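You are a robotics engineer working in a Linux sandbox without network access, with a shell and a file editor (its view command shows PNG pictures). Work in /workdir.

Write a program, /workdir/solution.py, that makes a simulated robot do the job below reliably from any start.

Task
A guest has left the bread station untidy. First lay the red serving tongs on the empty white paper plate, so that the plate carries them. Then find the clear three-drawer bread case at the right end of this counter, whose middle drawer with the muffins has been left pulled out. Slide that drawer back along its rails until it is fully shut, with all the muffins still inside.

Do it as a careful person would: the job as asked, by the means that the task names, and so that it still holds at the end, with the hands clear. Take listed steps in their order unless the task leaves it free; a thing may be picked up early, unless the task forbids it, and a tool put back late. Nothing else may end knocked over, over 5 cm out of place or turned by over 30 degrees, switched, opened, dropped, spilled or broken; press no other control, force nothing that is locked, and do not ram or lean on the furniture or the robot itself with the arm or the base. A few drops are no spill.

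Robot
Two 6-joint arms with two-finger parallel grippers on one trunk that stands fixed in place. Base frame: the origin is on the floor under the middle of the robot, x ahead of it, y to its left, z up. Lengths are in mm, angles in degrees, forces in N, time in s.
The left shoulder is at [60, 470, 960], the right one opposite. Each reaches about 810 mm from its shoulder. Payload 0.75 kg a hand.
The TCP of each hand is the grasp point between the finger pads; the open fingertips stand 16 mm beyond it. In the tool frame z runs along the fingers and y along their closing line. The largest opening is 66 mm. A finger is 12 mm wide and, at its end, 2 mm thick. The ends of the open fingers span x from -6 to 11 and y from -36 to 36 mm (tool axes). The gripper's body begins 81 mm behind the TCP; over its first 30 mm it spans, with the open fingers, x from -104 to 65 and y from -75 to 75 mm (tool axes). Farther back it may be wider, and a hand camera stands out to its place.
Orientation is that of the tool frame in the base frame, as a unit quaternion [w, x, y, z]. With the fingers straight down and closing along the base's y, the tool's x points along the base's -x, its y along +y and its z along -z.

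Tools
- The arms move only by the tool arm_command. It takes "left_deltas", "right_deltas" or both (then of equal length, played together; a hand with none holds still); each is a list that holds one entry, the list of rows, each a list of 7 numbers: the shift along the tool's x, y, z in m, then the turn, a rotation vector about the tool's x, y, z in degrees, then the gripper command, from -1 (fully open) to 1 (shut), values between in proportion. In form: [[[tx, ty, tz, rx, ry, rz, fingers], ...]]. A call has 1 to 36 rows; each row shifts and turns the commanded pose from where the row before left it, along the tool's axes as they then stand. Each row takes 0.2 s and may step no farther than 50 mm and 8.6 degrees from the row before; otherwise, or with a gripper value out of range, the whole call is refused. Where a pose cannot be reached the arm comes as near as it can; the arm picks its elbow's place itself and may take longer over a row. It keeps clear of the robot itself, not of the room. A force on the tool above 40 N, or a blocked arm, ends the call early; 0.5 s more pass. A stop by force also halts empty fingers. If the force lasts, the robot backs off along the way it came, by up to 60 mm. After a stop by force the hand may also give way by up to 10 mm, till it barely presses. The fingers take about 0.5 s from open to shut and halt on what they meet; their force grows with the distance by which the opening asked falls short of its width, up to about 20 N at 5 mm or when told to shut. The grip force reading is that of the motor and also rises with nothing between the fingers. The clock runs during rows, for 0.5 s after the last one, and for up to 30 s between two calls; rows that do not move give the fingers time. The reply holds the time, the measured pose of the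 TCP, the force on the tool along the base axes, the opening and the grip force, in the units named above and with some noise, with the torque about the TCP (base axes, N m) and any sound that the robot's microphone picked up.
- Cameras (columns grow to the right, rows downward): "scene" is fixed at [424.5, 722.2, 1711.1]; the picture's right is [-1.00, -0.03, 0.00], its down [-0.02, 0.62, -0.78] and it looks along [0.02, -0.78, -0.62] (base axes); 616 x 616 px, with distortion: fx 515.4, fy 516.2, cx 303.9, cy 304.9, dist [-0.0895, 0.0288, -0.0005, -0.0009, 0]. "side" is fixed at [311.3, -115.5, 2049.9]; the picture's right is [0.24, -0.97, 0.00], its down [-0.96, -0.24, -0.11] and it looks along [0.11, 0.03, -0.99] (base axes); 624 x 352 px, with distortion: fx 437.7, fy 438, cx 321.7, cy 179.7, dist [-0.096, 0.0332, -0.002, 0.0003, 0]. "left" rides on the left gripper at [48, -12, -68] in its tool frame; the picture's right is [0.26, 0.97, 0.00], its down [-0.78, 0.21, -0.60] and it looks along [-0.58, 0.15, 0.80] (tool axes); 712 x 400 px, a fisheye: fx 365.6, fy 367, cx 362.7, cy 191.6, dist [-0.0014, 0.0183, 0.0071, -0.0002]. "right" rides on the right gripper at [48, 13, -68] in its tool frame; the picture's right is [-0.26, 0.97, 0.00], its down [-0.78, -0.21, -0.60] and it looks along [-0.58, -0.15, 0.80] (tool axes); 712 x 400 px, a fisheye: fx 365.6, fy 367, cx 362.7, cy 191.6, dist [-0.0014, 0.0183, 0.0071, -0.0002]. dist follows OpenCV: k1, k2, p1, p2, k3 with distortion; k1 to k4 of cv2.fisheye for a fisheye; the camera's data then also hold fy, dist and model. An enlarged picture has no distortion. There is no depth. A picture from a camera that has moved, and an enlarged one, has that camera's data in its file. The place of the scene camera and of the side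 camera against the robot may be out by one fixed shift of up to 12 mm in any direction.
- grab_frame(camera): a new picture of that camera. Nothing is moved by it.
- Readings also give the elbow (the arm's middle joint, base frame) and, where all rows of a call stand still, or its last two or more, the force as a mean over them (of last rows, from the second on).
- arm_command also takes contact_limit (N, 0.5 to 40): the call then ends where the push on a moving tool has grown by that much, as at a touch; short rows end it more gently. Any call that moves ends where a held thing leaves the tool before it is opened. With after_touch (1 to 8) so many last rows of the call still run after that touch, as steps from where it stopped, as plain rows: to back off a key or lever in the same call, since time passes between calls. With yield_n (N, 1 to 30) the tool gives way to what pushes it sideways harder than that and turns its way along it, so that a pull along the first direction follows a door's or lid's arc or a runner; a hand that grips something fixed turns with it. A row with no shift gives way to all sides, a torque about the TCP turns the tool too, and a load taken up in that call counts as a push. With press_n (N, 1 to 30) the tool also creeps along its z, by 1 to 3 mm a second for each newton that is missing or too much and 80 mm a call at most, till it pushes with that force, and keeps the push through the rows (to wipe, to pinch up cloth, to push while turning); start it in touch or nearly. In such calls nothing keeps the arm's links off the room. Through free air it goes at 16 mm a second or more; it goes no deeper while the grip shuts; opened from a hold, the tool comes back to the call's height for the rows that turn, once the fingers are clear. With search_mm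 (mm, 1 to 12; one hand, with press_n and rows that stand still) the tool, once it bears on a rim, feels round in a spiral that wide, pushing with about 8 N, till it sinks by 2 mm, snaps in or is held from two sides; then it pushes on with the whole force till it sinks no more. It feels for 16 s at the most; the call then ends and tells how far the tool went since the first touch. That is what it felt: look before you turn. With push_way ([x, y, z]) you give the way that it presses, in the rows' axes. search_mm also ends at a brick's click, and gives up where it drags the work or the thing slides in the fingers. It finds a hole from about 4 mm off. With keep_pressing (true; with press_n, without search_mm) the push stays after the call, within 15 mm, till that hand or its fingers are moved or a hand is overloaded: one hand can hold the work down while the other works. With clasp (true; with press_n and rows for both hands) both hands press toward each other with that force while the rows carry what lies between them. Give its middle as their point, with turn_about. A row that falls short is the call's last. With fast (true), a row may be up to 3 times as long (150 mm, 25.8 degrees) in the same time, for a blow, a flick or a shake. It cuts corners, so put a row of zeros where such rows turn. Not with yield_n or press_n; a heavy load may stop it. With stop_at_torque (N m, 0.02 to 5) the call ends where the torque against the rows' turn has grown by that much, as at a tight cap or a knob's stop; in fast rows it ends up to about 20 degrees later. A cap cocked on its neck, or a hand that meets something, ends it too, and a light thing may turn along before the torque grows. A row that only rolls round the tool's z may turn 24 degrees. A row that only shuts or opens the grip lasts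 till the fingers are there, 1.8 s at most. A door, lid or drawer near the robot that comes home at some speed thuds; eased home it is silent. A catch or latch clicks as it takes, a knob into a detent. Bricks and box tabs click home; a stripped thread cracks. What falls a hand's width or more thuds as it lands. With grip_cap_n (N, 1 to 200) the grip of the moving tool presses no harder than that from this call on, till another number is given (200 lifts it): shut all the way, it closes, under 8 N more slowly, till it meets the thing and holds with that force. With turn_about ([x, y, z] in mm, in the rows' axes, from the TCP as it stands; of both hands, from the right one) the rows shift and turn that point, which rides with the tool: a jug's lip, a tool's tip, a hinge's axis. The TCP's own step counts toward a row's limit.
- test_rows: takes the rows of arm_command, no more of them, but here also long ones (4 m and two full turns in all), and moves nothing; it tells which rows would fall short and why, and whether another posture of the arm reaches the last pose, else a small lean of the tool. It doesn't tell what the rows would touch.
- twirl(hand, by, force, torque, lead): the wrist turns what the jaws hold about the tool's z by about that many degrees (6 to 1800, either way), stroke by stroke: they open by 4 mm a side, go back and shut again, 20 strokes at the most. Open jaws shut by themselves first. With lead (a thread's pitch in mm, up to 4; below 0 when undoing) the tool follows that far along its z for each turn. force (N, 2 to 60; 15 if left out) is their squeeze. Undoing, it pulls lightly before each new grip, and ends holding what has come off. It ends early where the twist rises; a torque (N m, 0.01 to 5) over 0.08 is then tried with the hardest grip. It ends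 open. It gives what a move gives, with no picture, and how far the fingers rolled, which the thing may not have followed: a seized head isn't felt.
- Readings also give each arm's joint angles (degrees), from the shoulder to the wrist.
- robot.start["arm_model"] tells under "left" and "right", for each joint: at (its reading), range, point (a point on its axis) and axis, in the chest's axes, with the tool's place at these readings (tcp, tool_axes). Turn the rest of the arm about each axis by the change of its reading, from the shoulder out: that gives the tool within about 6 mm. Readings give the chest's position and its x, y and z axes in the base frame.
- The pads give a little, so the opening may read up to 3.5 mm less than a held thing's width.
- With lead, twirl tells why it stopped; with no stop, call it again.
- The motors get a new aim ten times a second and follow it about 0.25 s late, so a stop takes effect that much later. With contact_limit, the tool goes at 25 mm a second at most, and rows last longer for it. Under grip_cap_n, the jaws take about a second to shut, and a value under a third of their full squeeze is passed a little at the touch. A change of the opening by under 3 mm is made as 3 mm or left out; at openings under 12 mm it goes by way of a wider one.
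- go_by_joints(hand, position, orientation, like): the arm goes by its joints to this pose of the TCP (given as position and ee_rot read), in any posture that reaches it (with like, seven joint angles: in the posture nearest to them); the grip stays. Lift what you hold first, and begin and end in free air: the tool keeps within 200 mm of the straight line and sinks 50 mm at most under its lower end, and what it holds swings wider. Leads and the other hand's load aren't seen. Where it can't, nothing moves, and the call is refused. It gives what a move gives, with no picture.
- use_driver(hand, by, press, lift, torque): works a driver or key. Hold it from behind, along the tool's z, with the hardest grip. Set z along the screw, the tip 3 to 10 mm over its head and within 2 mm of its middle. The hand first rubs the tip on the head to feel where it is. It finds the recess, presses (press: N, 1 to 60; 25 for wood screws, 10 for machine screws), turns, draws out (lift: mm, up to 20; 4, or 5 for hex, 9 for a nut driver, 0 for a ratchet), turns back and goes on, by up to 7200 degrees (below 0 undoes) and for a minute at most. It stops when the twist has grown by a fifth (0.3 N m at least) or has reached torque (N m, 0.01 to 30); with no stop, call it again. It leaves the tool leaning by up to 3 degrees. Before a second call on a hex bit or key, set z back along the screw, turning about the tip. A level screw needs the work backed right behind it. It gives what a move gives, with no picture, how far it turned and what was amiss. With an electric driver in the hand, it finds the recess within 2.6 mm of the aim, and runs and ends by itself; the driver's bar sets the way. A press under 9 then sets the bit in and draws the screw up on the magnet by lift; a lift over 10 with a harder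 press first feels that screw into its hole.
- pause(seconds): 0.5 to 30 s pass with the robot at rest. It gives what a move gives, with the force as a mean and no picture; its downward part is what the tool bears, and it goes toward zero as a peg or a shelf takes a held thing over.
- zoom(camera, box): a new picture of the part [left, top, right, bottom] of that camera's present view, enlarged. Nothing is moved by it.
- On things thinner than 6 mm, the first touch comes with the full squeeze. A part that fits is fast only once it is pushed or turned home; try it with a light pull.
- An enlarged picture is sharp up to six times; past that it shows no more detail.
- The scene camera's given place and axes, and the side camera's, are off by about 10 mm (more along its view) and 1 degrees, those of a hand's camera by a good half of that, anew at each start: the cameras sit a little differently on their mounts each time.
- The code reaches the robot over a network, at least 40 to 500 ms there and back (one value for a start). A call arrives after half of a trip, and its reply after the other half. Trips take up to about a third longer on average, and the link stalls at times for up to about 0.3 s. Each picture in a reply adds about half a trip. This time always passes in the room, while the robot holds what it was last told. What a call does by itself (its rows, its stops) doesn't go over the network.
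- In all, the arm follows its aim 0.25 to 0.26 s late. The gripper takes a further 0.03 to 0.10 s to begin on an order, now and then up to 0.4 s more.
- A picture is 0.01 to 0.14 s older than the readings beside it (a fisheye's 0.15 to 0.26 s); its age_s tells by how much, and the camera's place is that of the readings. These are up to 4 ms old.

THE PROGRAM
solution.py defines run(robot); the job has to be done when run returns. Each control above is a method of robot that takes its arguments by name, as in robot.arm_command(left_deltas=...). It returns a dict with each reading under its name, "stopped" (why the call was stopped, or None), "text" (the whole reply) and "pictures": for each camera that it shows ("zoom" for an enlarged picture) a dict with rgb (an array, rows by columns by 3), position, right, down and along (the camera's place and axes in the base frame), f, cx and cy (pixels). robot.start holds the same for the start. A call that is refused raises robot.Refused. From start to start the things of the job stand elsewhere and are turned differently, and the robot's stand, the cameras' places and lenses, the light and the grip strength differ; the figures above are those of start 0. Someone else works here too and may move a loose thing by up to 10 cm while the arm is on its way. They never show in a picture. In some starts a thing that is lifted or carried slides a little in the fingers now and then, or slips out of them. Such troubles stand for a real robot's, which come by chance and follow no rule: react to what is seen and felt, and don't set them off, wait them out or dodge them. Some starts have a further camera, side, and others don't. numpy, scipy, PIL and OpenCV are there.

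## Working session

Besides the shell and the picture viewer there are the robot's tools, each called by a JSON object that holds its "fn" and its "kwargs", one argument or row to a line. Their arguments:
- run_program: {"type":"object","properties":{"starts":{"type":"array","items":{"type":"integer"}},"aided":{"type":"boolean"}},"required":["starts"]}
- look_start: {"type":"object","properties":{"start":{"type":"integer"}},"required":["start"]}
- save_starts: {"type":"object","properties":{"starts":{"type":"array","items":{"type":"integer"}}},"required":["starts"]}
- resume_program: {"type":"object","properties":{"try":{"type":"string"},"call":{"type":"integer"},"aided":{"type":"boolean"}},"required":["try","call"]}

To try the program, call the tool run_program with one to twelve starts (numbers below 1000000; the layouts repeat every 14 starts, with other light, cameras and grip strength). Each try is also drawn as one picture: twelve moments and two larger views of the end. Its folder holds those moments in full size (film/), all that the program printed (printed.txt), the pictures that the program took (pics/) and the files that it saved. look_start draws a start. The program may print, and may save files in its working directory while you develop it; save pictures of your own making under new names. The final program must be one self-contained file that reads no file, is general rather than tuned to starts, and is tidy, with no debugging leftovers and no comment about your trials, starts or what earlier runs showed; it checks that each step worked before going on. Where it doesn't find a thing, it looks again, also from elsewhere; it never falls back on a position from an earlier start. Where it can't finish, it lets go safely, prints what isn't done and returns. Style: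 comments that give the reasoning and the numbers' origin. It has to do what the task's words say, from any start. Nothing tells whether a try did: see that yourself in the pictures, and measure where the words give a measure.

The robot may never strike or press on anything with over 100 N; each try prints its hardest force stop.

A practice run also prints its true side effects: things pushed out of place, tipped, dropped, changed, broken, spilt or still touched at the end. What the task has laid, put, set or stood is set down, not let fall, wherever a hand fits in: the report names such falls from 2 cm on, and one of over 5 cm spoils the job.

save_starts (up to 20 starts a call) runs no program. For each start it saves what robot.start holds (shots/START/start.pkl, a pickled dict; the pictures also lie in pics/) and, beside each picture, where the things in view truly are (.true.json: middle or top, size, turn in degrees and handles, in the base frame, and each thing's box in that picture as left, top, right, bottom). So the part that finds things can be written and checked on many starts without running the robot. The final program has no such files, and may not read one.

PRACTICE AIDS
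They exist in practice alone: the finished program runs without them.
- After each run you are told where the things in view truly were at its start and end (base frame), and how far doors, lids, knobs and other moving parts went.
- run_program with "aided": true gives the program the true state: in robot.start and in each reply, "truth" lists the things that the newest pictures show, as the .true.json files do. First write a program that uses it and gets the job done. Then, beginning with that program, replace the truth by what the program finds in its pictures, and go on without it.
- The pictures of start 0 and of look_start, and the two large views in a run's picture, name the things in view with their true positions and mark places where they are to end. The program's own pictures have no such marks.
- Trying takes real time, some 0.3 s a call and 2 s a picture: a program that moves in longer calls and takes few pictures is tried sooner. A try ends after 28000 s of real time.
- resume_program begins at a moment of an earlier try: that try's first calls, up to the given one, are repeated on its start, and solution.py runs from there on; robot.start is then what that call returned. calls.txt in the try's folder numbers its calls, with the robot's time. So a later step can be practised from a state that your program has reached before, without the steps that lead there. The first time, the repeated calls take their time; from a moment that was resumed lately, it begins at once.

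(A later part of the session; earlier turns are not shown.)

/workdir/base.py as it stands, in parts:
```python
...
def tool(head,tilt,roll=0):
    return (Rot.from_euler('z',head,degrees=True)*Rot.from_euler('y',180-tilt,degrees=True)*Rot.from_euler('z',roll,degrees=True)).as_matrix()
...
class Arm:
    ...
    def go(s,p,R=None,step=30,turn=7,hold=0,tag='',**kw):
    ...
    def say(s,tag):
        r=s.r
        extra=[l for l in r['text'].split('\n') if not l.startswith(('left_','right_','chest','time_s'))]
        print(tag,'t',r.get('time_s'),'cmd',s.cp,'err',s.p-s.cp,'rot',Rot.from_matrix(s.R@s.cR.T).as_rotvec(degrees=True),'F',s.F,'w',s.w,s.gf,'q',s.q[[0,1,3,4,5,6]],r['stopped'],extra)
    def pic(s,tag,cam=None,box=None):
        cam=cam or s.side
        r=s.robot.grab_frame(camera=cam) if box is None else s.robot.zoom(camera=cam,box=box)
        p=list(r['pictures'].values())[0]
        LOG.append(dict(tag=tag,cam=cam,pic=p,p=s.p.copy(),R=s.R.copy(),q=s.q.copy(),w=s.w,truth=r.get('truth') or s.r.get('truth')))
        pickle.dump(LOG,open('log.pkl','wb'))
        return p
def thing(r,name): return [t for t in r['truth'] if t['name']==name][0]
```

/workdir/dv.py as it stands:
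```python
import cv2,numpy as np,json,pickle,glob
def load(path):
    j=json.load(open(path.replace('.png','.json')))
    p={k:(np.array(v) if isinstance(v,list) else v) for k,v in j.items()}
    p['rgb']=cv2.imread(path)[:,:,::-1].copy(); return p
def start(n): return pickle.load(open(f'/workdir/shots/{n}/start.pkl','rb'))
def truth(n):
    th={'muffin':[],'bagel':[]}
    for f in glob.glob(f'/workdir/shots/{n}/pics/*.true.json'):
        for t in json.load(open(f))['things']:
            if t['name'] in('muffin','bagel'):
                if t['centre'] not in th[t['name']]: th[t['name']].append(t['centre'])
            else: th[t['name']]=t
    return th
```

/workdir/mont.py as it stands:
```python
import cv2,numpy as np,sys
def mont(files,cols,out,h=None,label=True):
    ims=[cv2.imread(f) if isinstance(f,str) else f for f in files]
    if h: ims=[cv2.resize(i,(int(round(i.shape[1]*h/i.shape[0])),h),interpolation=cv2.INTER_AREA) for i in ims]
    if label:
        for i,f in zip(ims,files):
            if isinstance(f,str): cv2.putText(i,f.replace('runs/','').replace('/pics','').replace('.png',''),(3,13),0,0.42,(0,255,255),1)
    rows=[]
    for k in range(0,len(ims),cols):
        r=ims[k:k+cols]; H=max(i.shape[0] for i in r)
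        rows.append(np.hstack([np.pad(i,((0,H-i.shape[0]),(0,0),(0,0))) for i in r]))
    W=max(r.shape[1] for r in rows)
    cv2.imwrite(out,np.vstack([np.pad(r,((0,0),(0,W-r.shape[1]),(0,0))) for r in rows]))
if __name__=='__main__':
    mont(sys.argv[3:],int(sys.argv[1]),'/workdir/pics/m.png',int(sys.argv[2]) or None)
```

View /workdir/pics/m.png

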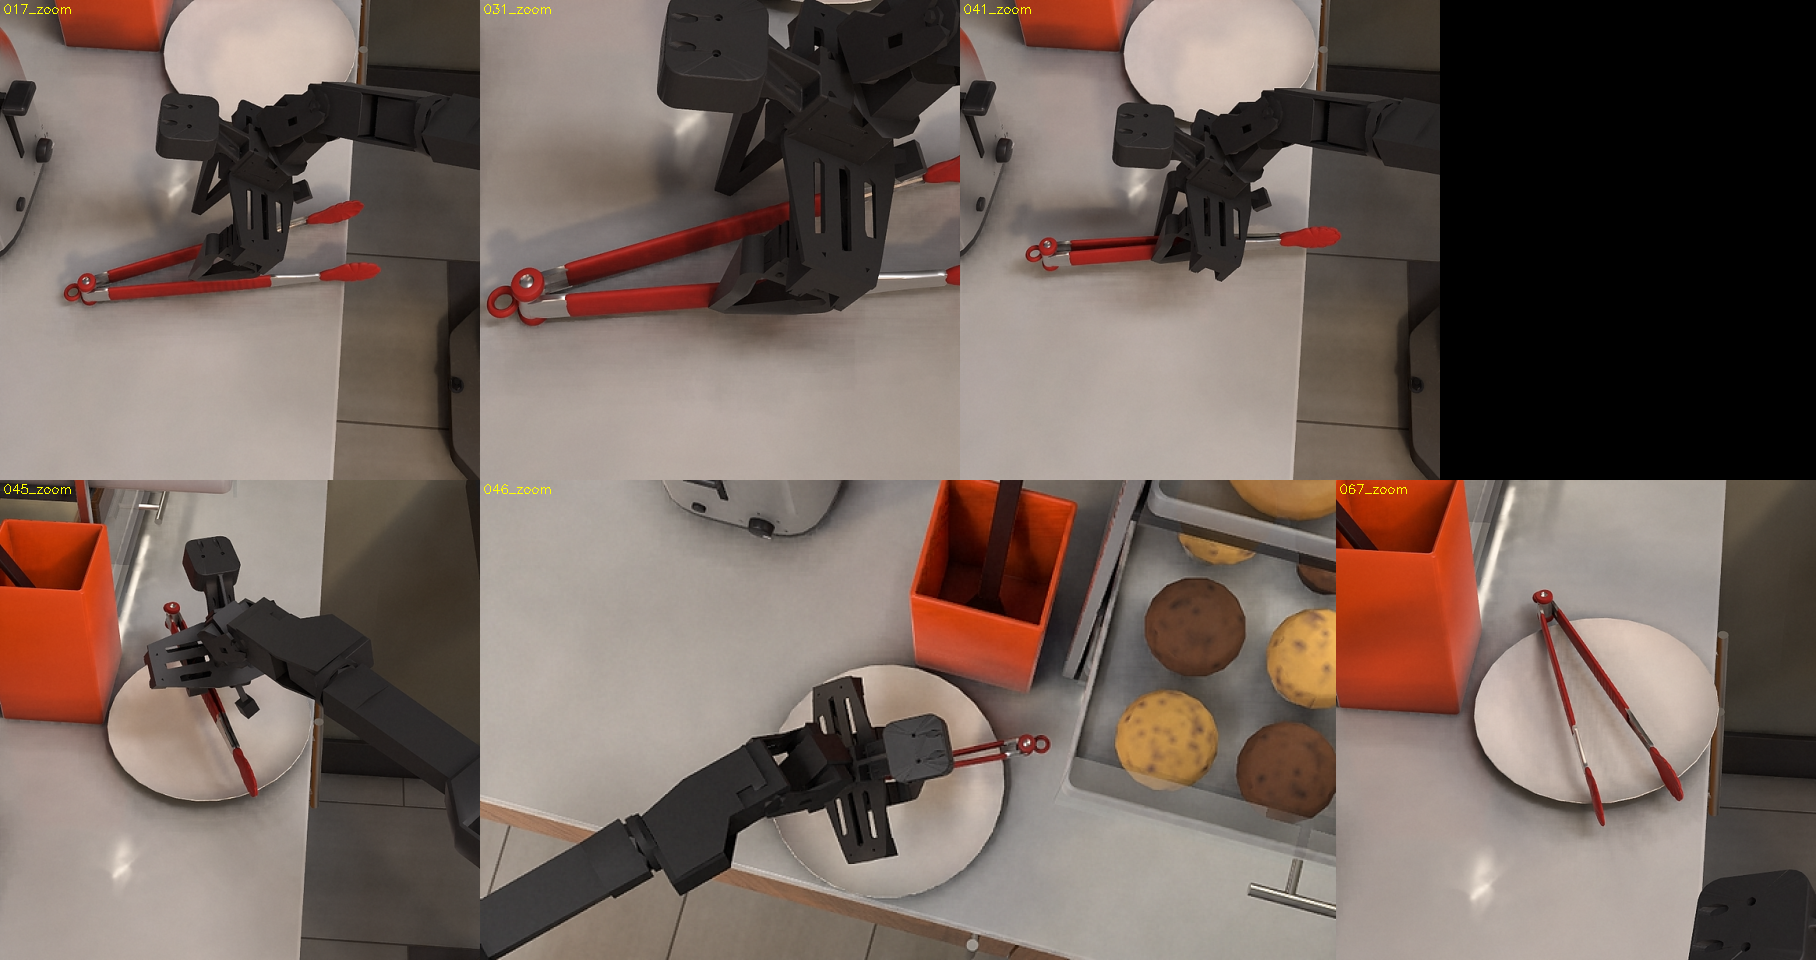

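```bash
cd /workdir; sed -i "s/r\['stopped'\],extra)/r['stopped'],[e for e in extra if 'joints allow' not in e] or '')/; s/if not l.startswith((/if 'joints allow' not in l and not l.startswith((/" base.py; cat > ex.py <<'E'
def run(robot):
    A=Arm(robot,'right')
    d=thing(robot.start,'muffin drawer'); H=np.array(d['handles'][0]); ax=-np.array(d['axis']); ax/=np.linalg.norm(ax); h=np.degrees(np.arctan2(ax[1],ax[0]))
    A.go(H-ax*130+[0,0,110],tool(h,20),hold=2,tag='look'); A.pic('look')
    A.go(H-ax*130+[0,0,60],tool(h,45),hold=2,tag='look'); A.pic('look')
    R=tool(h,65)
    A.go(H-ax*100+[0,0,10],R,hold=2,tag='look'); A.pic('look')
    A.go(H-ax*50,R,hold=2,tag='look'); A.pic('look');A.pic('look','scene',[170,80,390,300]);A.pic('look','side',[380,60,600,260])
    A.g=1
    A.go(H-ax*30+[0,0,45],R,hold=2,tag='pre')
    for s in list(range(-20,60,8))+list(range(60,150,20))+list(range(150,215,6)):
        r=A.go(H+ax*s+[0,0,45],R,step=4,hold=0,tag=f'push{s}')
        print('   now',thing(A.r,'muffin drawer')['now'],thing(A.r,'muffin drawer')['handles'])
        if s in(28,100): A.pic('push','scene',[130,80,350,300])
        if r['stopped']: break
    A.pic('shut'); A.pic('shut','scene',[90,80,310,300])
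    A.g=1
    A.go(H+ax*60+[0,0,45],R,hold=2,tag='back')
    A.g=-1
    A.go(H+ax*0+[0,0,45],tool(h,55),hold=2,tag='back'); A.pic('back')
    A.go(H-ax*130+[0,0,60],tool(h,45),hold=2,tag='look'); A.pic('look')
    A.pic('end','scene',[60,80,340,360]);A.pic('end','side',[350,0,590,240])
E
cat base.py ex.py > solution.py
```

```text
(no output)
```

{"fn": "run_program", "kwargs": {
  "starts": [0],
  "aided": true
}}

```text
start 0: the program ran to its end; ended at 41 s after 42 calls; force stops 1, the hardest at 43 N; side effects: none; picture: runs/005_start0/film.png
truly, at the start (base frame, mm): roll tongs middle [520.0, 246.0, 880.0], turned -165.0 degrees; paper plate middle [516.0, -1.0, 873.0], turned -91.0 degrees; muffin drawer middle [600.0, -353.0, 1096.0], slid to 150.0 (shut 0.0, open 230.0); muffin middle [548.0, -491.0, 1104.0], turned -13.0 degrees; muffin middle [551.0, -397.0, 1104.0], turned 11.0 degrees; muffin middle [552.0, -306.0, 1104.0], turned 176.0 degrees; muffin middle [636.0, -492.0, 1104.0], turned -116.0 degrees; muffin middle [639.0, -399.0, 1104.0], turned 85.0 degrees; muffin middle [553.0, -215.0, 1104.0], turned 133.0 degrees; muffin middle [640.0, -309.0, 1104.0], turned 72.0 degrees; bagel middle [708.0, -474.0, 1273.0]; muffin middle [641.0, -216.0, 1104.0], turned 47.0 degrees; muffin middle [726.0, -493.0, 1104.0], turned -87.0 degrees; muffin middle [727.0, -401.0, 1104.0], turned 95.0 degrees; bagel middle [709.0, -356.0, 1273.0]
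truly, at the end (base frame, mm): roll tongs middle [520.0, 246.0, 880.0], turned -165.0 degrees; paper plate middle [516.0, -1.0, 873.0], turned -91.0 degrees; muffin drawer middle [750.0, -356.0, 1096.0], slid to -0.0 (shut 0.0, open 230.0); muffin middle [703.0, -309.0, 1104.0], turned 176.0 degrees; muffin middle [703.0, -400.0, 1104.0], turned 11.0 degrees; muffin middle [705.0, -218.0, 1104.0], turned 133.0 degrees; bagel middle [709.0, -356.0, 1273.0]; muffin middle [700.0, -494.0, 1104.0], turned -13.0 degrees; bagel middle [714.0, -234.0, 1273.0]; bagel middle [708.0, -474.0, 1273.0]
truly, parts that move: muffin drawer slides from 0 (shut) to 230 (open) mm: 150 at the start, -0 to 150 on the way, -0 at the end; bagel drawer slides from 0 (shut) to 230 (open) mm: -0 at the start, -0 to -0 on the way, -0 at the end
[-0.1  0.5  0.1] F [-17.9  -3.   -5.6] w 0.0 14.5 q [ 21.3  -3.1 100.7 -47.5  27.9  53.8] None 
   now 68.9 [[544.0, -352.0, 1096.0]]
push120 t 27.7 cmd [ 583.  -352.4 1141. ] err [-5.2  2.2 -4.2] rot [-0.2  0.6  0. ] F [-18.1  -2.9  -6.3] w 0.0 14.0 q [ 20.1   0.4  96.5 -45.1  27.6  50.9] None 
   now 48.6 [[564.0, -352.0, 1096.0]]
push140 t 29.3 cmd [ 603.  -352.8 1141. ] err [-4.8  2.5 -4.4] rot [-0.2  0.6 -0.1] F [-19.7  -3.3  -6.1] w 0.0 13.4 q [ 19.    4.   92.1 -42.7  27.5  48.1] None 
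   now 28.2 [[585.0, -353.0, 1096.0]]
push150 t 30.5 cmd [ 613. -353. 1141.] err [-4.3  2.6 -4.6] rot [-0.1  0.6  0.1] F [-19.4  -4.6  -6.8] w 0.0 13.7 q [ 18.5   5.9  89.7 -41.1  27.4  46.4] None 
   now 17.5 [[595.0, -353.0, 1096.0]]
push156 t 31.5 cmd [ 619.  -353.1 1141. ] err [-3.5  2.4 -3.8] rot [-0.1  0.4  0.1] F [-15.9  -5.2  -6. ] w 0.0 13.7 q [ 18.1   7.1  88.2 -40.4  27.4  45.4] None 
   now 10.6 [[602.0, -353.0, 1096.0]]
push162 t 32.6 cmd [ 625.  -353.2 1141. ] err [-3.8  1.5 -2.2] rot [-0.1  0.2  0. ] F [-16.9  -5.   -7.1] w 0.0 13.6 q [ 17.8   8.   86.8 -39.5  27.4  44.4] None ['heard: click']
   now -0.0 [[613.0, -353.0, 1096.0]]
push168 t 33.6 cmd [ 631.  -353.4 1141. ] err [-4.8  1.4 -1.9] rot [-0.1  0.3  0. ] F [-23.9  -6.9  -7.3] w 0.0 13.8 q [ 17.5   8.9  85.4 -38.5  27.6  43.3] None 
   now -0.0 [[613.0, -353.0, 1096.0]]
push174 t 34.7 cmd [ 637.  -353.5 1141. ] err [-10.4   1.   -1.6] rot [-0.1  1.2 -0.4] F [-2.8  1.8  1.4] w 0.0 0.1 q [ 17.6   9.2  84.4 -37.2  29.1  42.2] stopped in row 2 (right hand): the force on the tool passed its limit at 43 N (the readings are from after the stop); the commanded pose is now the measured one ['stops so far: 1, the hardest at 43 N', 'stopped in row 2 (right hand): the force on the tool passed its limit at 43 N (the readings are from after the stop); the commanded pose is now the measured one']
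   now -0.0 [[613.0, -353.0, 1096.0]]
back t 37.0 cmd [ 523.  -351.2 1141. ] err [-6.4  2.8 -4.2] rot [-0.4  1.2  0.1] F [16.   4.8  3.4] w 0.0 0.0 q [ 24.4  -9.8 107.6 -49.7  30.6  57. ] None ['stops so far: 1, the hardest at 43 N']
back t 38.6 cmd [ 463. -350. 1141.] err [-7.   2.5 -2. ] rot [-0.4  1.  -0.2] F [13.4  5.6  3.6] w 65.4 0.1 q [ 28.5 -17.4 108.9 -35.5  44.5  45.3] None ['stops so far: 1, the hardest at 43 N']
look t 40.8 cmd [ 333.  -347.4 1156. ] err [-9.   4.1  4.1] rot [-0.5  0.3  0.2] F [10.4  5.4  5.8] w 65.4 0.0 q [ 46.5 -33.3 112.  -33.5  71.1  49.6] None ['stops so far: 1, the hardest at 43 N']
```

```bash
cd /workdir; head -32 runs/005_start0/printed.txt | paste -sd' ' | sed 's/ \(push\|look\|pre\)/\n\1/g' | sed 's/ q \[[^]]*\]//' | cut -c1-170;  cd runs/005_start0/pics; ls *.png | tr '\n' ' '; python3 ../../../mont.py 3 340 $(ls *_right.png | tail -n +2); cp /workdir/pics/m.png /workdir/pics/m2.png;  python3 ../../../mont.py 3 500 $(ls *_zoom.png | sed -n '1p;2p;3p;5p;6p;7p')
```

```text
look t 2.0 cmd [ 333.  -347.4 1206. ] err [-2.5 -1.2 -1.1] rot [-0.4  0.4  0. ] F [ -7.8  -5.9 -11.7] w 66.0 0.1 None 
look t 4.2 cmd [ 333.  -347.4 1156. ] err [ 0.9  2.1 -2.2] rot [-0.6  0.4  0. ] F [ 8.   6.7 10.5] w 66.0 0.1 None 
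look t 6.0 cmd [ 363. -348. 1106.] err [0.3 0.1 0.8] rot [-0.3  0.  -0.3] F [4.2 4.  6.6] w 66.0 0.0 None 
look t 7.6 cmd [ 413. -349. 1096.] err [-2.6 -0.4 -3.2] rot [-0.4  0.3 -0.1] F [-11.6  -4.6  -4.3] w 66.0 0.0 None 
pre t 9.5 cmd [ 433.  -349.4 1141. ] err [-2.6  1.3 -1.8] rot [-0.1 -0.1  0.3] F [-9.8 -5.7 -9.3] w 0.0 14.2 None 
push-20 t 10.7 cmd [ 443.  -349.6 1141. ] err [-3.4 -0.7 -2.1] rot [-0.3  0.  -0.1] F [-11.3  -3.9  -5.6] w 0.0 13.7 None     now 150.0 [[463.0, -350.0, 1096.0]]
push-12 t 11.8 cmd [ 451.  -349.8 1141. ] err [-3.3 -0.6 -1.8] rot [-0.4  0.  -0.2] F [-11.9  -4.4  -6.6] w 0.0 13.7 None     now 150.0 [[463.0, -350.0, 1096.0]]
push-4 t 13.0 cmd [ 459.  -349.9 1141. ] err [-4.  -0.6 -2.7] rot [-0.2  0.1 -0.2] F [-11.3  -3.5  -6.2] w 0.0 13.7 None     now 150.0 [[463.0, -350.0, 1096.0]]
push4 t 14.0 cmd [ 467.  -350.1 1141. ] err [-3.6 -0.2 -2.1] rot [-0.3  0.1 -0.1] F [-12.7  -3.9  -6.9] w 0.0 13.6 None     now 150.0 [[463.0, -350.0, 1096.0]]
push12 t 15.3 cmd [ 475.  -350.2 1141. ] err [-3.5 -0.7 -2.4] rot [-0.2  0.2 -0.2] F [-11.8  -3.2  -6.3] w 0.0 13.6 None     now 150.0 [[463.0, -350.0, 1096.0]]
push20 t 16.3 cmd [ 483.  -350.4 1141. ] err [-4.7  0.2 -2.3] rot [-0.2  0.2 -0.2] F [-15.6  -5.1  -6.2] w 0.0 14.1 None     now 149.2 [[464.0, -350.0, 1096.0]]
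push28 t 17.5 cmd [ 491.  -350.6 1141. ] err [-5.3  0.3 -2.7] rot [-0.3  0.2 -0.1] F [-16.1  -3.3  -5.8] w 0.0 14.6 None     now 141.6 [[471.0, -351.0, 1096.0]]
push36 t 18.7 cmd [ 499.  -350.7 1141. ] err [-4.3  0.5 -2.6] rot [-0.2  0.3 -0.2] F [-16.1  -3.4  -6.2] w 0.0 13.5 None     now 132.6 [[480.0, -351.0, 1096.0]]
push44 t 19.9 cmd [ 507.  -350.9 1141. ] err [-4.4  0.7 -2.8] rot [-0.3  0.3 -0.1] F [-16.3  -3.9  -7.1] w 0.0 14.2 None     now 124.6 [[488.0, -351.0, 1096.0]]
push52 t 21.2 cmd [ 515. -351. 1141.] err [-4.9  0.8 -3. ] rot [-0.3  0.3 -0.1] F [-16.3  -3.7  -5.6] w 0.0 13.2 None     now 116.7 [[496.0, -351.0, 1096.0]]
push60 t 22.2 cmd [ 523.  -351.2 1141. ] err [-5.7  1.  -3.2] rot [-0.3  0.3 -0.1] F [-15.8  -2.9  -6.5] w 0.0 13.9 None     now 109.6 [[503.0, -351.0, 1096.0]]
push80 t 23.8 cmd [ 543.  -351.6 1141. ] err [-5.3  1.4 -3.6] rot [-0.2  0.5 -0.1] F [-18.2  -3.1  -6.8] w 0.0 13.7 None     now 89.0 [[524.0, -352.0, 1096.0]]
push100 t 25.6 cmd [ 563. -352. 1141.] err [-5.2  1.7 -3.8] rot [-0.1  0.5  0.1] F [-17.9  -3.   -5.6] w 0.0 14.5 None     now 68.9 [[544.0, -352.0, 1096.0]]
push120 t 27.7 cmd [ 583.  -352.4 1141. ] err [-5.2  2.2 -4.2] rot [-0.2  0.6  0. ] F [-18.1  -2.9  -6.3] w 0.0 14.0 None 
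000_left.png 000_right.png 000_scene.png 000_side.png 002_right.png 004_right.png 007_right.png 009_right.png 010_zoom.png 011_zoom.png 022_zoom.png 030_zoom.png 040_right.png 041_zoom.png 044_right.png 047_right.png 048_zoom.png 049_zoom.png 
```

View /workdir/pics/m2.png

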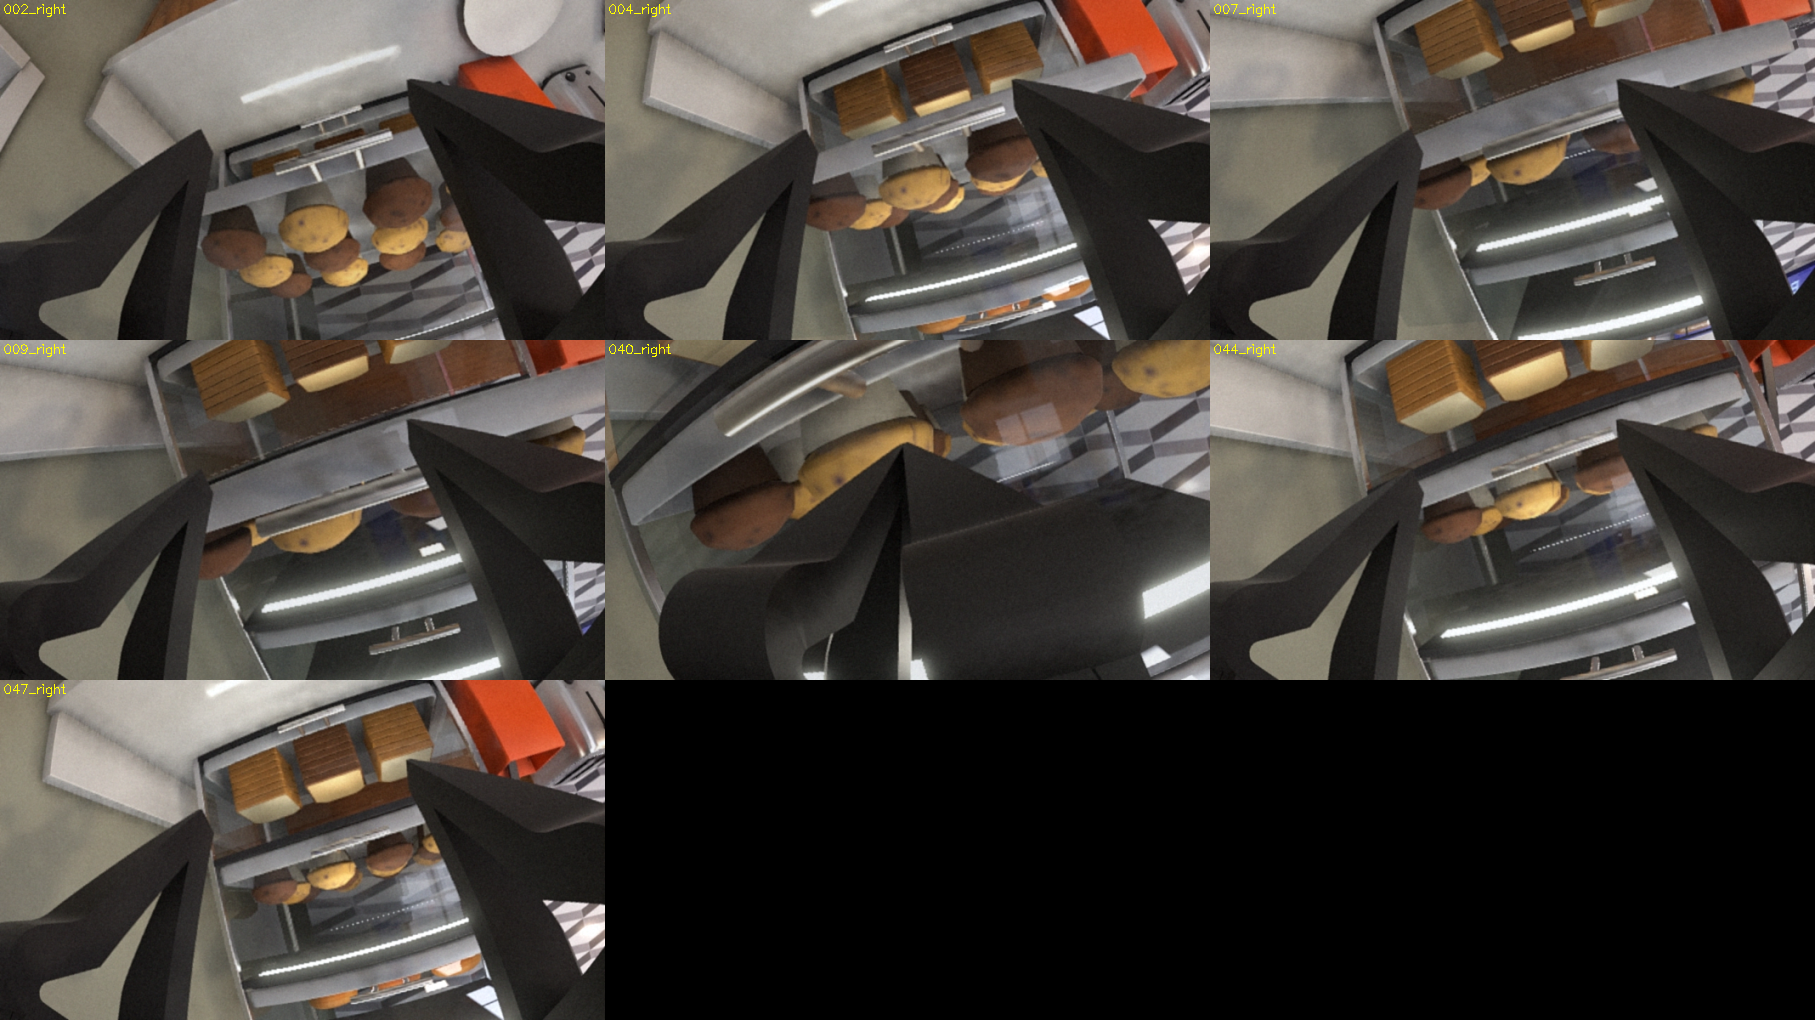

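View /workdir/pics/m.png

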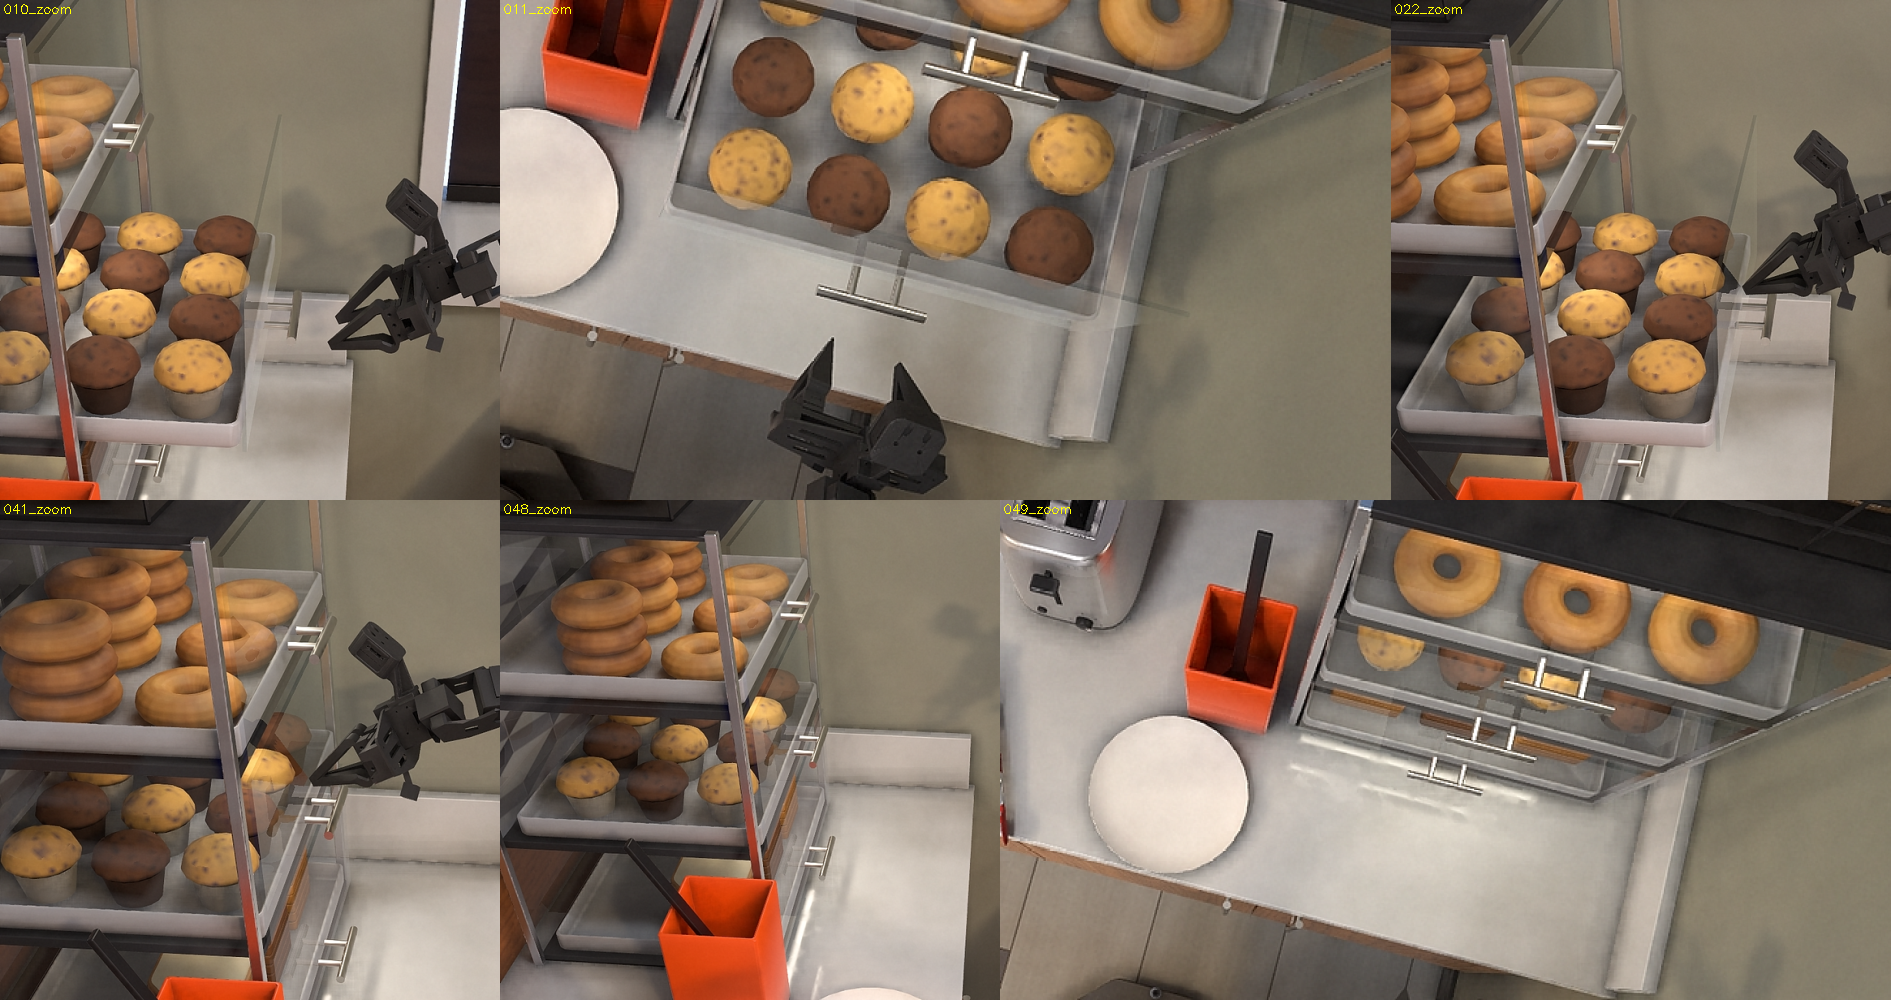

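```bash
cd /workdir; cat > t2.py <<'E'
from dv import *
from mont import mont
np.set_printoptions(precision=2,suppress=True,linewidth=200)
ims=[]
for n in range(40):
    s=start(n); p=s['pictures']['scene']
    if n>=20: print(n,p['position'],p['f'],end=' | ')
    if n<16:
        ims.append(s['pictures']['left']['rgb'][60:240,190:560,::-1].copy())
mont(ims,4,'pics/m.png')
E
python3 t2.py
```

```text
20 [ 513.5 1255.5 2271.8] 754.9 | 21 [ 567.1  699.9 1845.2] 518.8 | 22 [ 537.1  536.4 1895. ] 543.8 | 23 [  65.1  399.5 1897.4] 472.6 | 24 [ 664.   769.3 1626.6] 566.6 | 25 [  76.2 -511.1 1831.1] 529.1 | 26 [ 473.2  716.2 1762.7] 525.2 | 27 [ 541.7  643.5 1811.3] 471.0 | 28 [ 497.2 1036.3 1871.9] 701.7 | 29 [ 248.3  559.6 1865.1] 517.1 | 30 [ 582.1  773.7 1667.7] 601.3 | 31 [ 406.1 1006.9 1962.2] 644.6 | 32 [ 523.2  567.1 1858.2] 456.2 | 33 [-118.9 -590.1 2167.9] 674.6 | 34 [ 176.7 -511.3 1870.8] 537.3 | 35 [ 253.   943.3 2091. ] 754.9 | 36 [ 491.2  751.8 1683.9] 534.8 | 37 [ 598.6  545.8 1850.7] 496.6 | 38 [ 537.3  521.  1928.1] 516.6 | 39 [ 531.4  572.3 1841.3] 489.0 | 
```

View /workdir/pics/m.png

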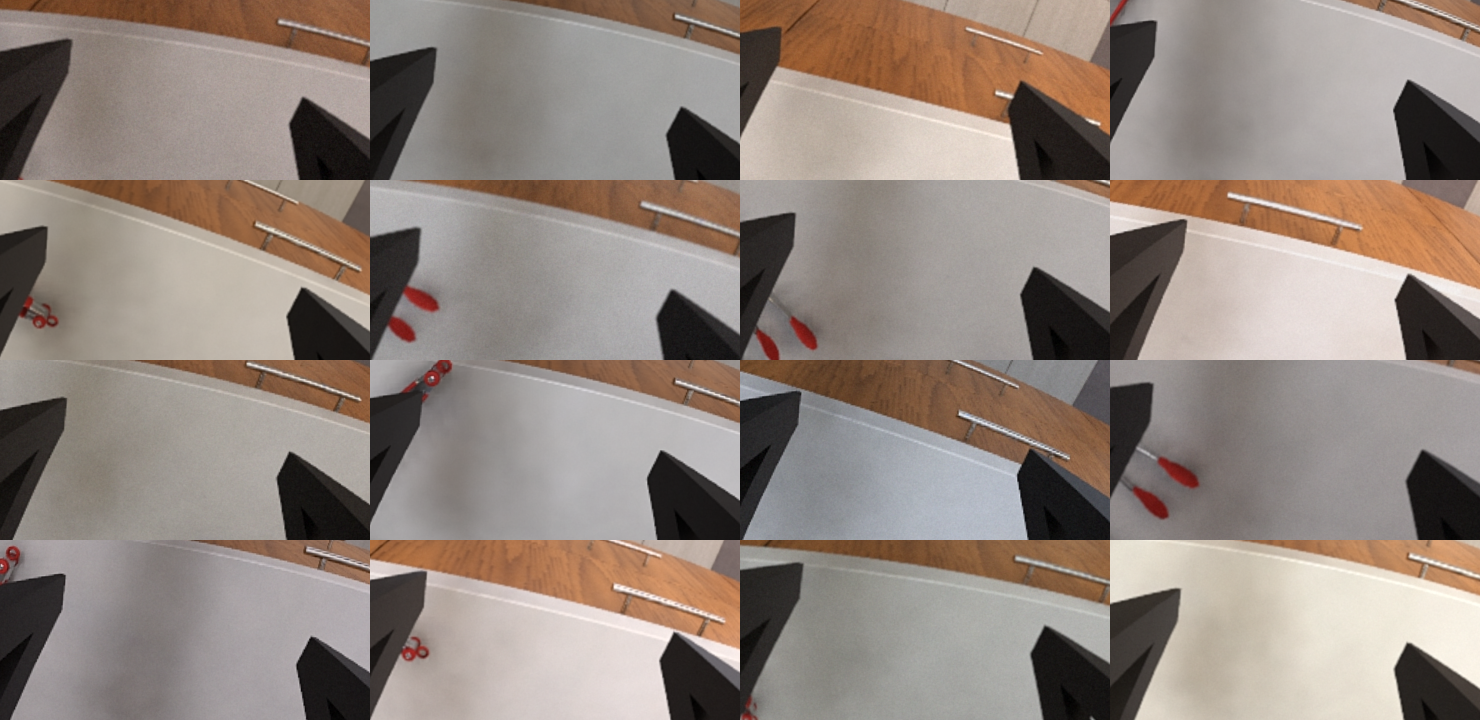

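```bash
cd /workdir; cat >> dv.py <<'E'
def project(p,P):
    P=np.asarray(P,float); d=P-p['position']
    c=np.stack([d@p['right'],d@p['down'],d@p['along']],-1)
    x,y=c[...,0]/c[...,2],c[...,1]/c[...,2]
    if p.get('model')=='fisheye':
        r=np.hypot(c[...,0],c[...,1]); th=np.arctan2(r,c[...,2]); k=p['dist']
        td=th*(1+k[0]*th**2+k[1]*th**4+k[2]*th**6+k[3]*th**8); x,y=c[...,0]*td/r,c[...,1]*td/r
    elif 'dist' in p:
        k1,k2,p1,p2,k3=p['dist']; r2=x*x+y*y; f=1+k1*r2+k2*r2**2+k3*r2**3
        x,y=x*f+2*p1*x*y+p2*(r2+2*x*x),y*f+p1*(r2+2*y*y)+2*p2*x*y
    return np.stack([x*p['f']+p['cx'],y*p.get('fy',p['f'])+p['cy']],-1)
def rays(p,uv):
    uv=np.asarray(uv,float).reshape(-1,1,2); K=np.array([[p['f'],0,p['cx']],[0,p.get('fy',p['f']),p['cy']],[0,0,1]])
    if p.get('model')=='fisheye': n=cv2.fisheye.undistortPoints(uv,K,np.array(p['dist'],float))
    else: n=cv2.undistortPoints(uv,K,np.array(p.get('dist',np.zeros(5)),float))
    n=n.reshape(-1,2); d=p['along']+n[:,:1]*p['right']+n[:,1:]*p['down']
    return d/np.linalg.norm(d,axis=1,keepdims=True)
def station(n):
    t=truth(n); h=np.array(t['muffin drawer']['handles'][0]); v=np.array(t['paper plate']['centre'])[:2]-h[:2]
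    a=np.arctan2(v[1],v[0])-np.arctan2(350,48); R=np.array([[np.cos(a),-np.sin(a),0],[np.sin(a),np.cos(a),0],[0,0,1]])
    return np.array([h[0],h[1],0]),R
E
cat > t3.py <<'E'
from dv import *
from mont import mont
ims=[]
for n,cam,z in ((4,'side',865),(19,'side',865),(5,'scene',865)):
    p=start(n)['pictures'][cam]; o,R=station(n)
    s=1.0
    Y,X=np.meshgrid(1000-np.arange(1400)*s,420-np.arange(540)*s)
    P=np.stack([X,Y,np.full(X.shape,z)],-1)@R.T+o
    uv=project(p,P).astype('f4'); im=cv2.remap(p['rgb'],uv[...,0],uv[...,1],cv2.INTER_CUBIC)[:,:,::-1].copy()
    for y in range(-400,1001,100):
        u=int((1000-y)/s); cv2.line(im,(u,0),(u,540),(255,255,0),1); cv2.putText(im,str(y),(u+2,12),0,.4,(0,255,0))
    for x in range(-100,401,100):
        v=int((420-x)/s); cv2.line(im,(0,v),(1400,v),(255,255,0),1); cv2.putText(im,str(x),(2,v-2),0,.4,(0,255,0))
    cv2.circle(im,(650,372),108,(255,0,255),1)
    ims.append(im); print((p['position']-o)@R)
mont(ims[:2],1,'pics/m.png')
E
python3 t3.py
```

```text
[ -29.47232304  198.6799491  2056.8       ]
[  95.72046955  334.65678195 2088.3       ]
[-339.6628966  -164.44238101 1854.7       ]
```

View /workdir/pics/m.png

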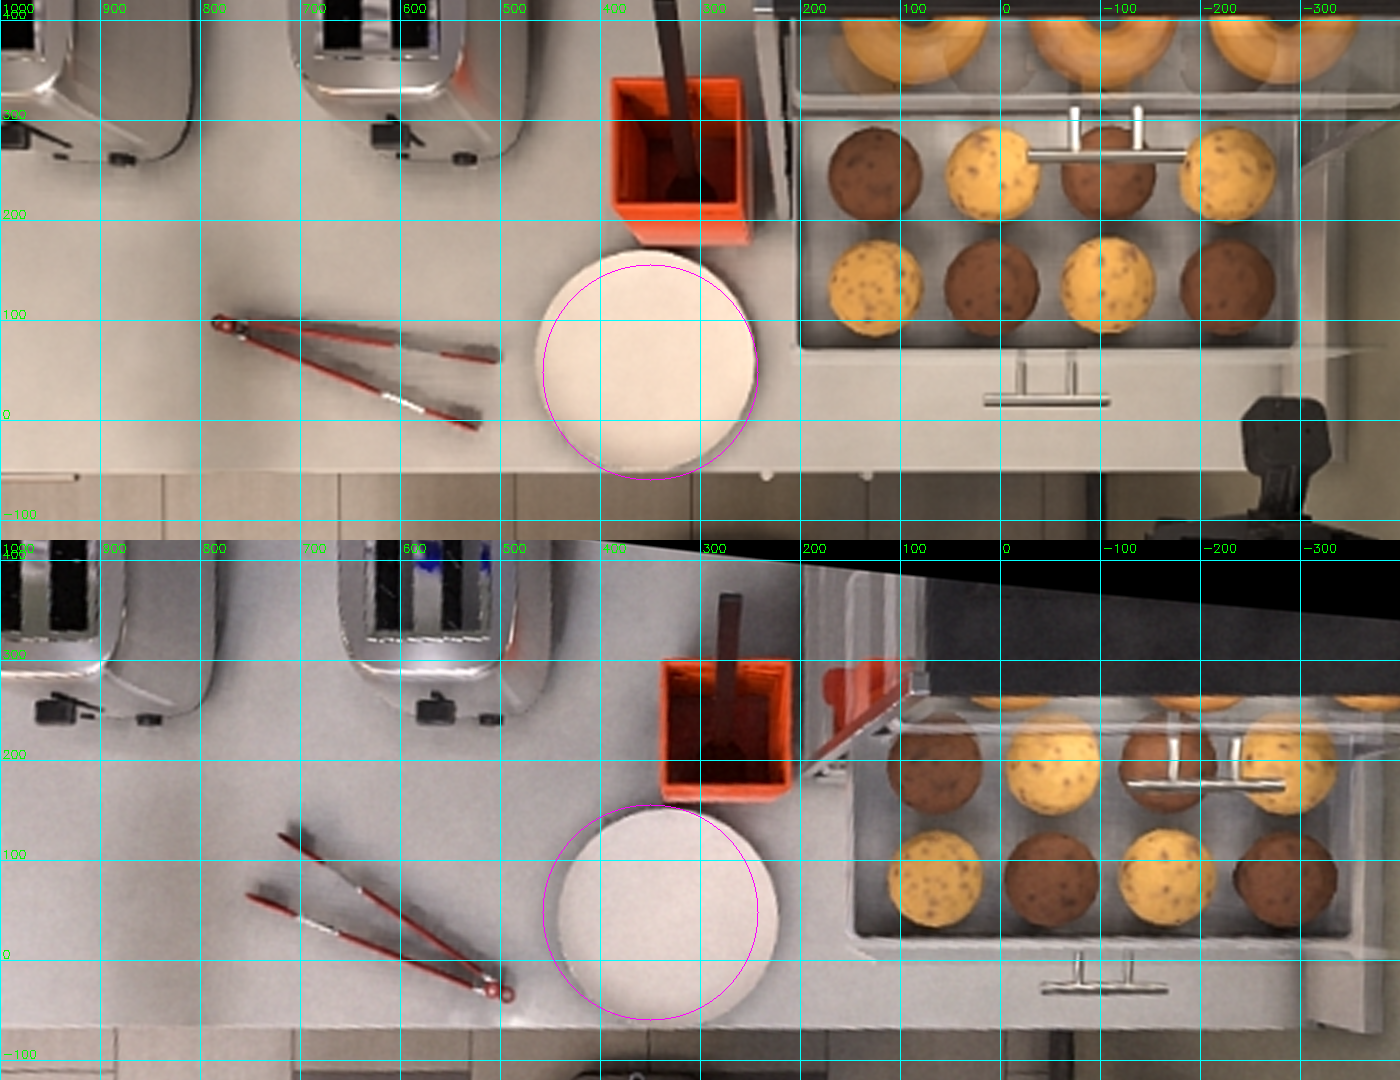

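```bash
cd /workdir; cat > t4.py <<'E'
from dv import *
from mont import mont
np.set_printoptions(precision=2,suppress=True,linewidth=200)
def balanced(rgb):
    im=rgb.astype(np.float32); f=im[::3,::3].reshape(-1,3); m=f.mean(1)
    sat=(f.max(1)-f.min(1))/(m+1)
    g=f[(m>np.percentile(m,60))&(sat<0.3)&(f.max(1)<252)]
    gain=np.median(g.mean(1,keepdims=True)/g,axis=0)
    return im*gain,gain,np.median(g)
for n in range(0,40,2):
    s=start(n); p=s['pictures']['scene']; t=truth(n); o,R=station(n)
    im,gain,lv=balanced(p['rgb'])
    b=json.load(open(f'shots/{n}/pics/000_scene.true.json'))['things']; b=[x for x in b if x['name']=='roll tongs']
    if not b: print(n,'none'); continue
    l,tp,r,bt=b[0]['box']; c=im[max(tp,0):bt,max(l,0):r].reshape(-1,3); k=(c[:,0]-c[:,1])/(c[:,0]+c[:,1]+10)
    c=c[k>0.4]; hh=(c[:,1]-c[:,2])/(c[:,0]-c[:,2])
    uv=project(p,np.array([218,300,960])@R.T+o).astype(int); d=im[max(uv[1]-50,0):uv[1]+40,max(uv[0]-30,0):uv[0]+30].reshape(-1,3); kd=(d[:,0]-d[:,1])/(d[:,0]+d[:,1]+10); d=d[kd>0.35]; hd=(d[:,1]-d[:,2])/(d[:,0]-d[:,2])
    ym=project(p,np.array([88,137,1125])@R.T+o).astype(int); y=im[ym[1]-12:ym[1]+12,ym[0]-14:ym[0]+14].reshape(-1,3); y=y[(y[:,0]-y[:,2])/(y[:,0]+1)>0.4]; y=y[y[:,0]>=np.median(y[:,0])]
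    bm=project(p,np.array([88,46,1125])@R.T+o).astype(int); w=im[bm[1]-4:bm[1]+4,bm[0]-4:bm[0]+4].reshape(-1,3)
    print(n,gain,int(lv),'tongs',len(c),np.median(c,0).round(),np.percentile(hh,[5,50,95]),'holder',np.median(d,0).round(),np.percentile(hd,[5,50,95]),'y',np.median(y,0).round(),'b',np.median(w,0).round())
E
python3 t4.py
```

```text
0 [0.94 1.01 1.06] 152 tongs 1248 [148.  41.  36.] [0.02 0.04 0.06] holder [189.  67.  29.] [0.18 0.24 0.27] y [207. 162.  92.] b [98. 66. 50.]
2 [0.96 1.   1.03] 155 tongs 1073 [127.  35.  31.] [0.02 0.04 0.06] holder [207.  70.  26.] [0.2  0.25 0.28] y [209. 165.  95.] b [121.  83.  62.]
4 [0.94 1.   1.07] 150 tongs 687 [143.  44.  38.] [0.03 0.04 0.06] holder [194.  66.  25.] [0.2  0.25 0.28] y [202. 158.  91.] b [123. 102.  73.]
6 [0.96 1.01 1.04] 149 tongs 816 [149.  43.  40.] [0.   0.03 0.06] holder [179.  63.  29.] [0.19 0.24 0.27] y [214. 166.  96.] b [120.  79.  57.]
8 [0.93 1.01 1.08] 154 tongs 327 [99. 28. 25.] [0.01 0.05 0.1 ] holder [157.  56.  18.] [0.1  0.24 0.27] y [187. 148.  84.] b [99. 76. 57.]
10 [0.99 1.02 1.  ] 138 tongs 485 [82. 23. 22.] [0.   0.02 0.04] holder [169.  58.  27.] [0.18 0.23 0.26] y [189. 145.  83.] b [79. 52. 37.]
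12 [0.95 1.01 1.05] 153 tongs 195 [113.  39.  37.] [0.02 0.03 0.05] holder [182.  67.  28.] [0.17 0.23 0.26] y [207. 161.  93.] b [95. 68. 43.]
14 [0.95 1.   1.05] 171 tongs 355 [163.  57.  53.] [0.02 0.03 0.05] holder [208.  75.  30.] [0.16 0.23 0.28] y [230. 183. 106.] b [123.  84.  66.]
16 [0.98 1.   1.02] 142 tongs 793 [108.  30.  27.] [0.02 0.04 0.05] holder [182.  62.  21.] [0.2  0.25 0.27] y [195. 151.  86.] b [110.  76.  55.]
18 [0.93 1.   1.08] 151 tongs 368 [137.  48.  45.] [0.01 0.04 0.09] holder [173.  61.  25.] [0.18 0.24 0.27] y [198. 154.  88.] b [105.  70.  53.]
20 [0.98 1.   1.02] 155 tongs 417 [151.  47.  44.] [0.01 0.03 0.05] holder [165.  60.  31.] [0.17 0.22 0.26] y [208. 159.  92.] b [201. 159.  94.]
22 [0.95 1.   1.06] 156 tongs 358 [116.  37.  33.] [0.02 0.04 0.07] holder [183.  66.  19.] [0.15 0.24 0.27] y [209. 164.  92.] b [107.  89.  76.]
24 [1.02 1.01 0.97] 138 tongs 1021 [87. 25. 24.] [-0.02  0.    0.03] holder [184.  65.  32.] [0.19 0.23 0.26] y [203. 159.  94.] b [110.  75.  57.]
26 [0.97 1.   1.03] 146 tongs 621 [101.  29.  26.] [0.01 0.03 0.05] holder [168.  60.  29.] [0.17 0.23 0.27] y [203. 159.  92.] b [108.  73.  56.]
28 [0.91 1.01 1.1 ] 145 tongs 1441 [134.  35.  30.] [0.03 0.05 0.08] holder [172.  58.  22.] [0.2  0.24 0.27] y [179. 141.  80.] b [102.  72.  54.]
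30 [0.95 1.   1.05] 160 tongs 1757 [138.  41.  38.] [0.   0.03 0.05] holder [220.  80.  36.] [0.21 0.25 0.27] y [236. 187. 111.] b [136.  93.  69.]
32 [0.97 1.   1.02] 156 tongs 11 [113.  45.  42.] [-0.    0.03  0.05] holder [181.  65.  26.] [0.15 0.24 0.27] y [209. 161.  93.] b [121.  82.  58.]
34 [0.96 1.01 1.03] 172 tongs 153 [78. 23. 22.] [0.01 0.04 0.07] holder [146.  47.  20.] [0.09 0.21 0.26] y [177. 142.  82.] b [94. 68. 55.]
36 [0.98 1.   1.01] 164 tongs 818 [119.  34.  31.] [-0.    0.03  0.07] holder [195.  70.  33.] [0.19 0.24 0.27] y [229. 177. 101.] b [104.  69.  51.]
38 [1.03 0.98 0.98] 143 tongs 200 [97. 34. 33.] [-0.02  0.02  0.06] holder [173.  63.  26.] [0.14 0.23 0.27] y [193. 151.  87.] b [108.  76.  57.]
```

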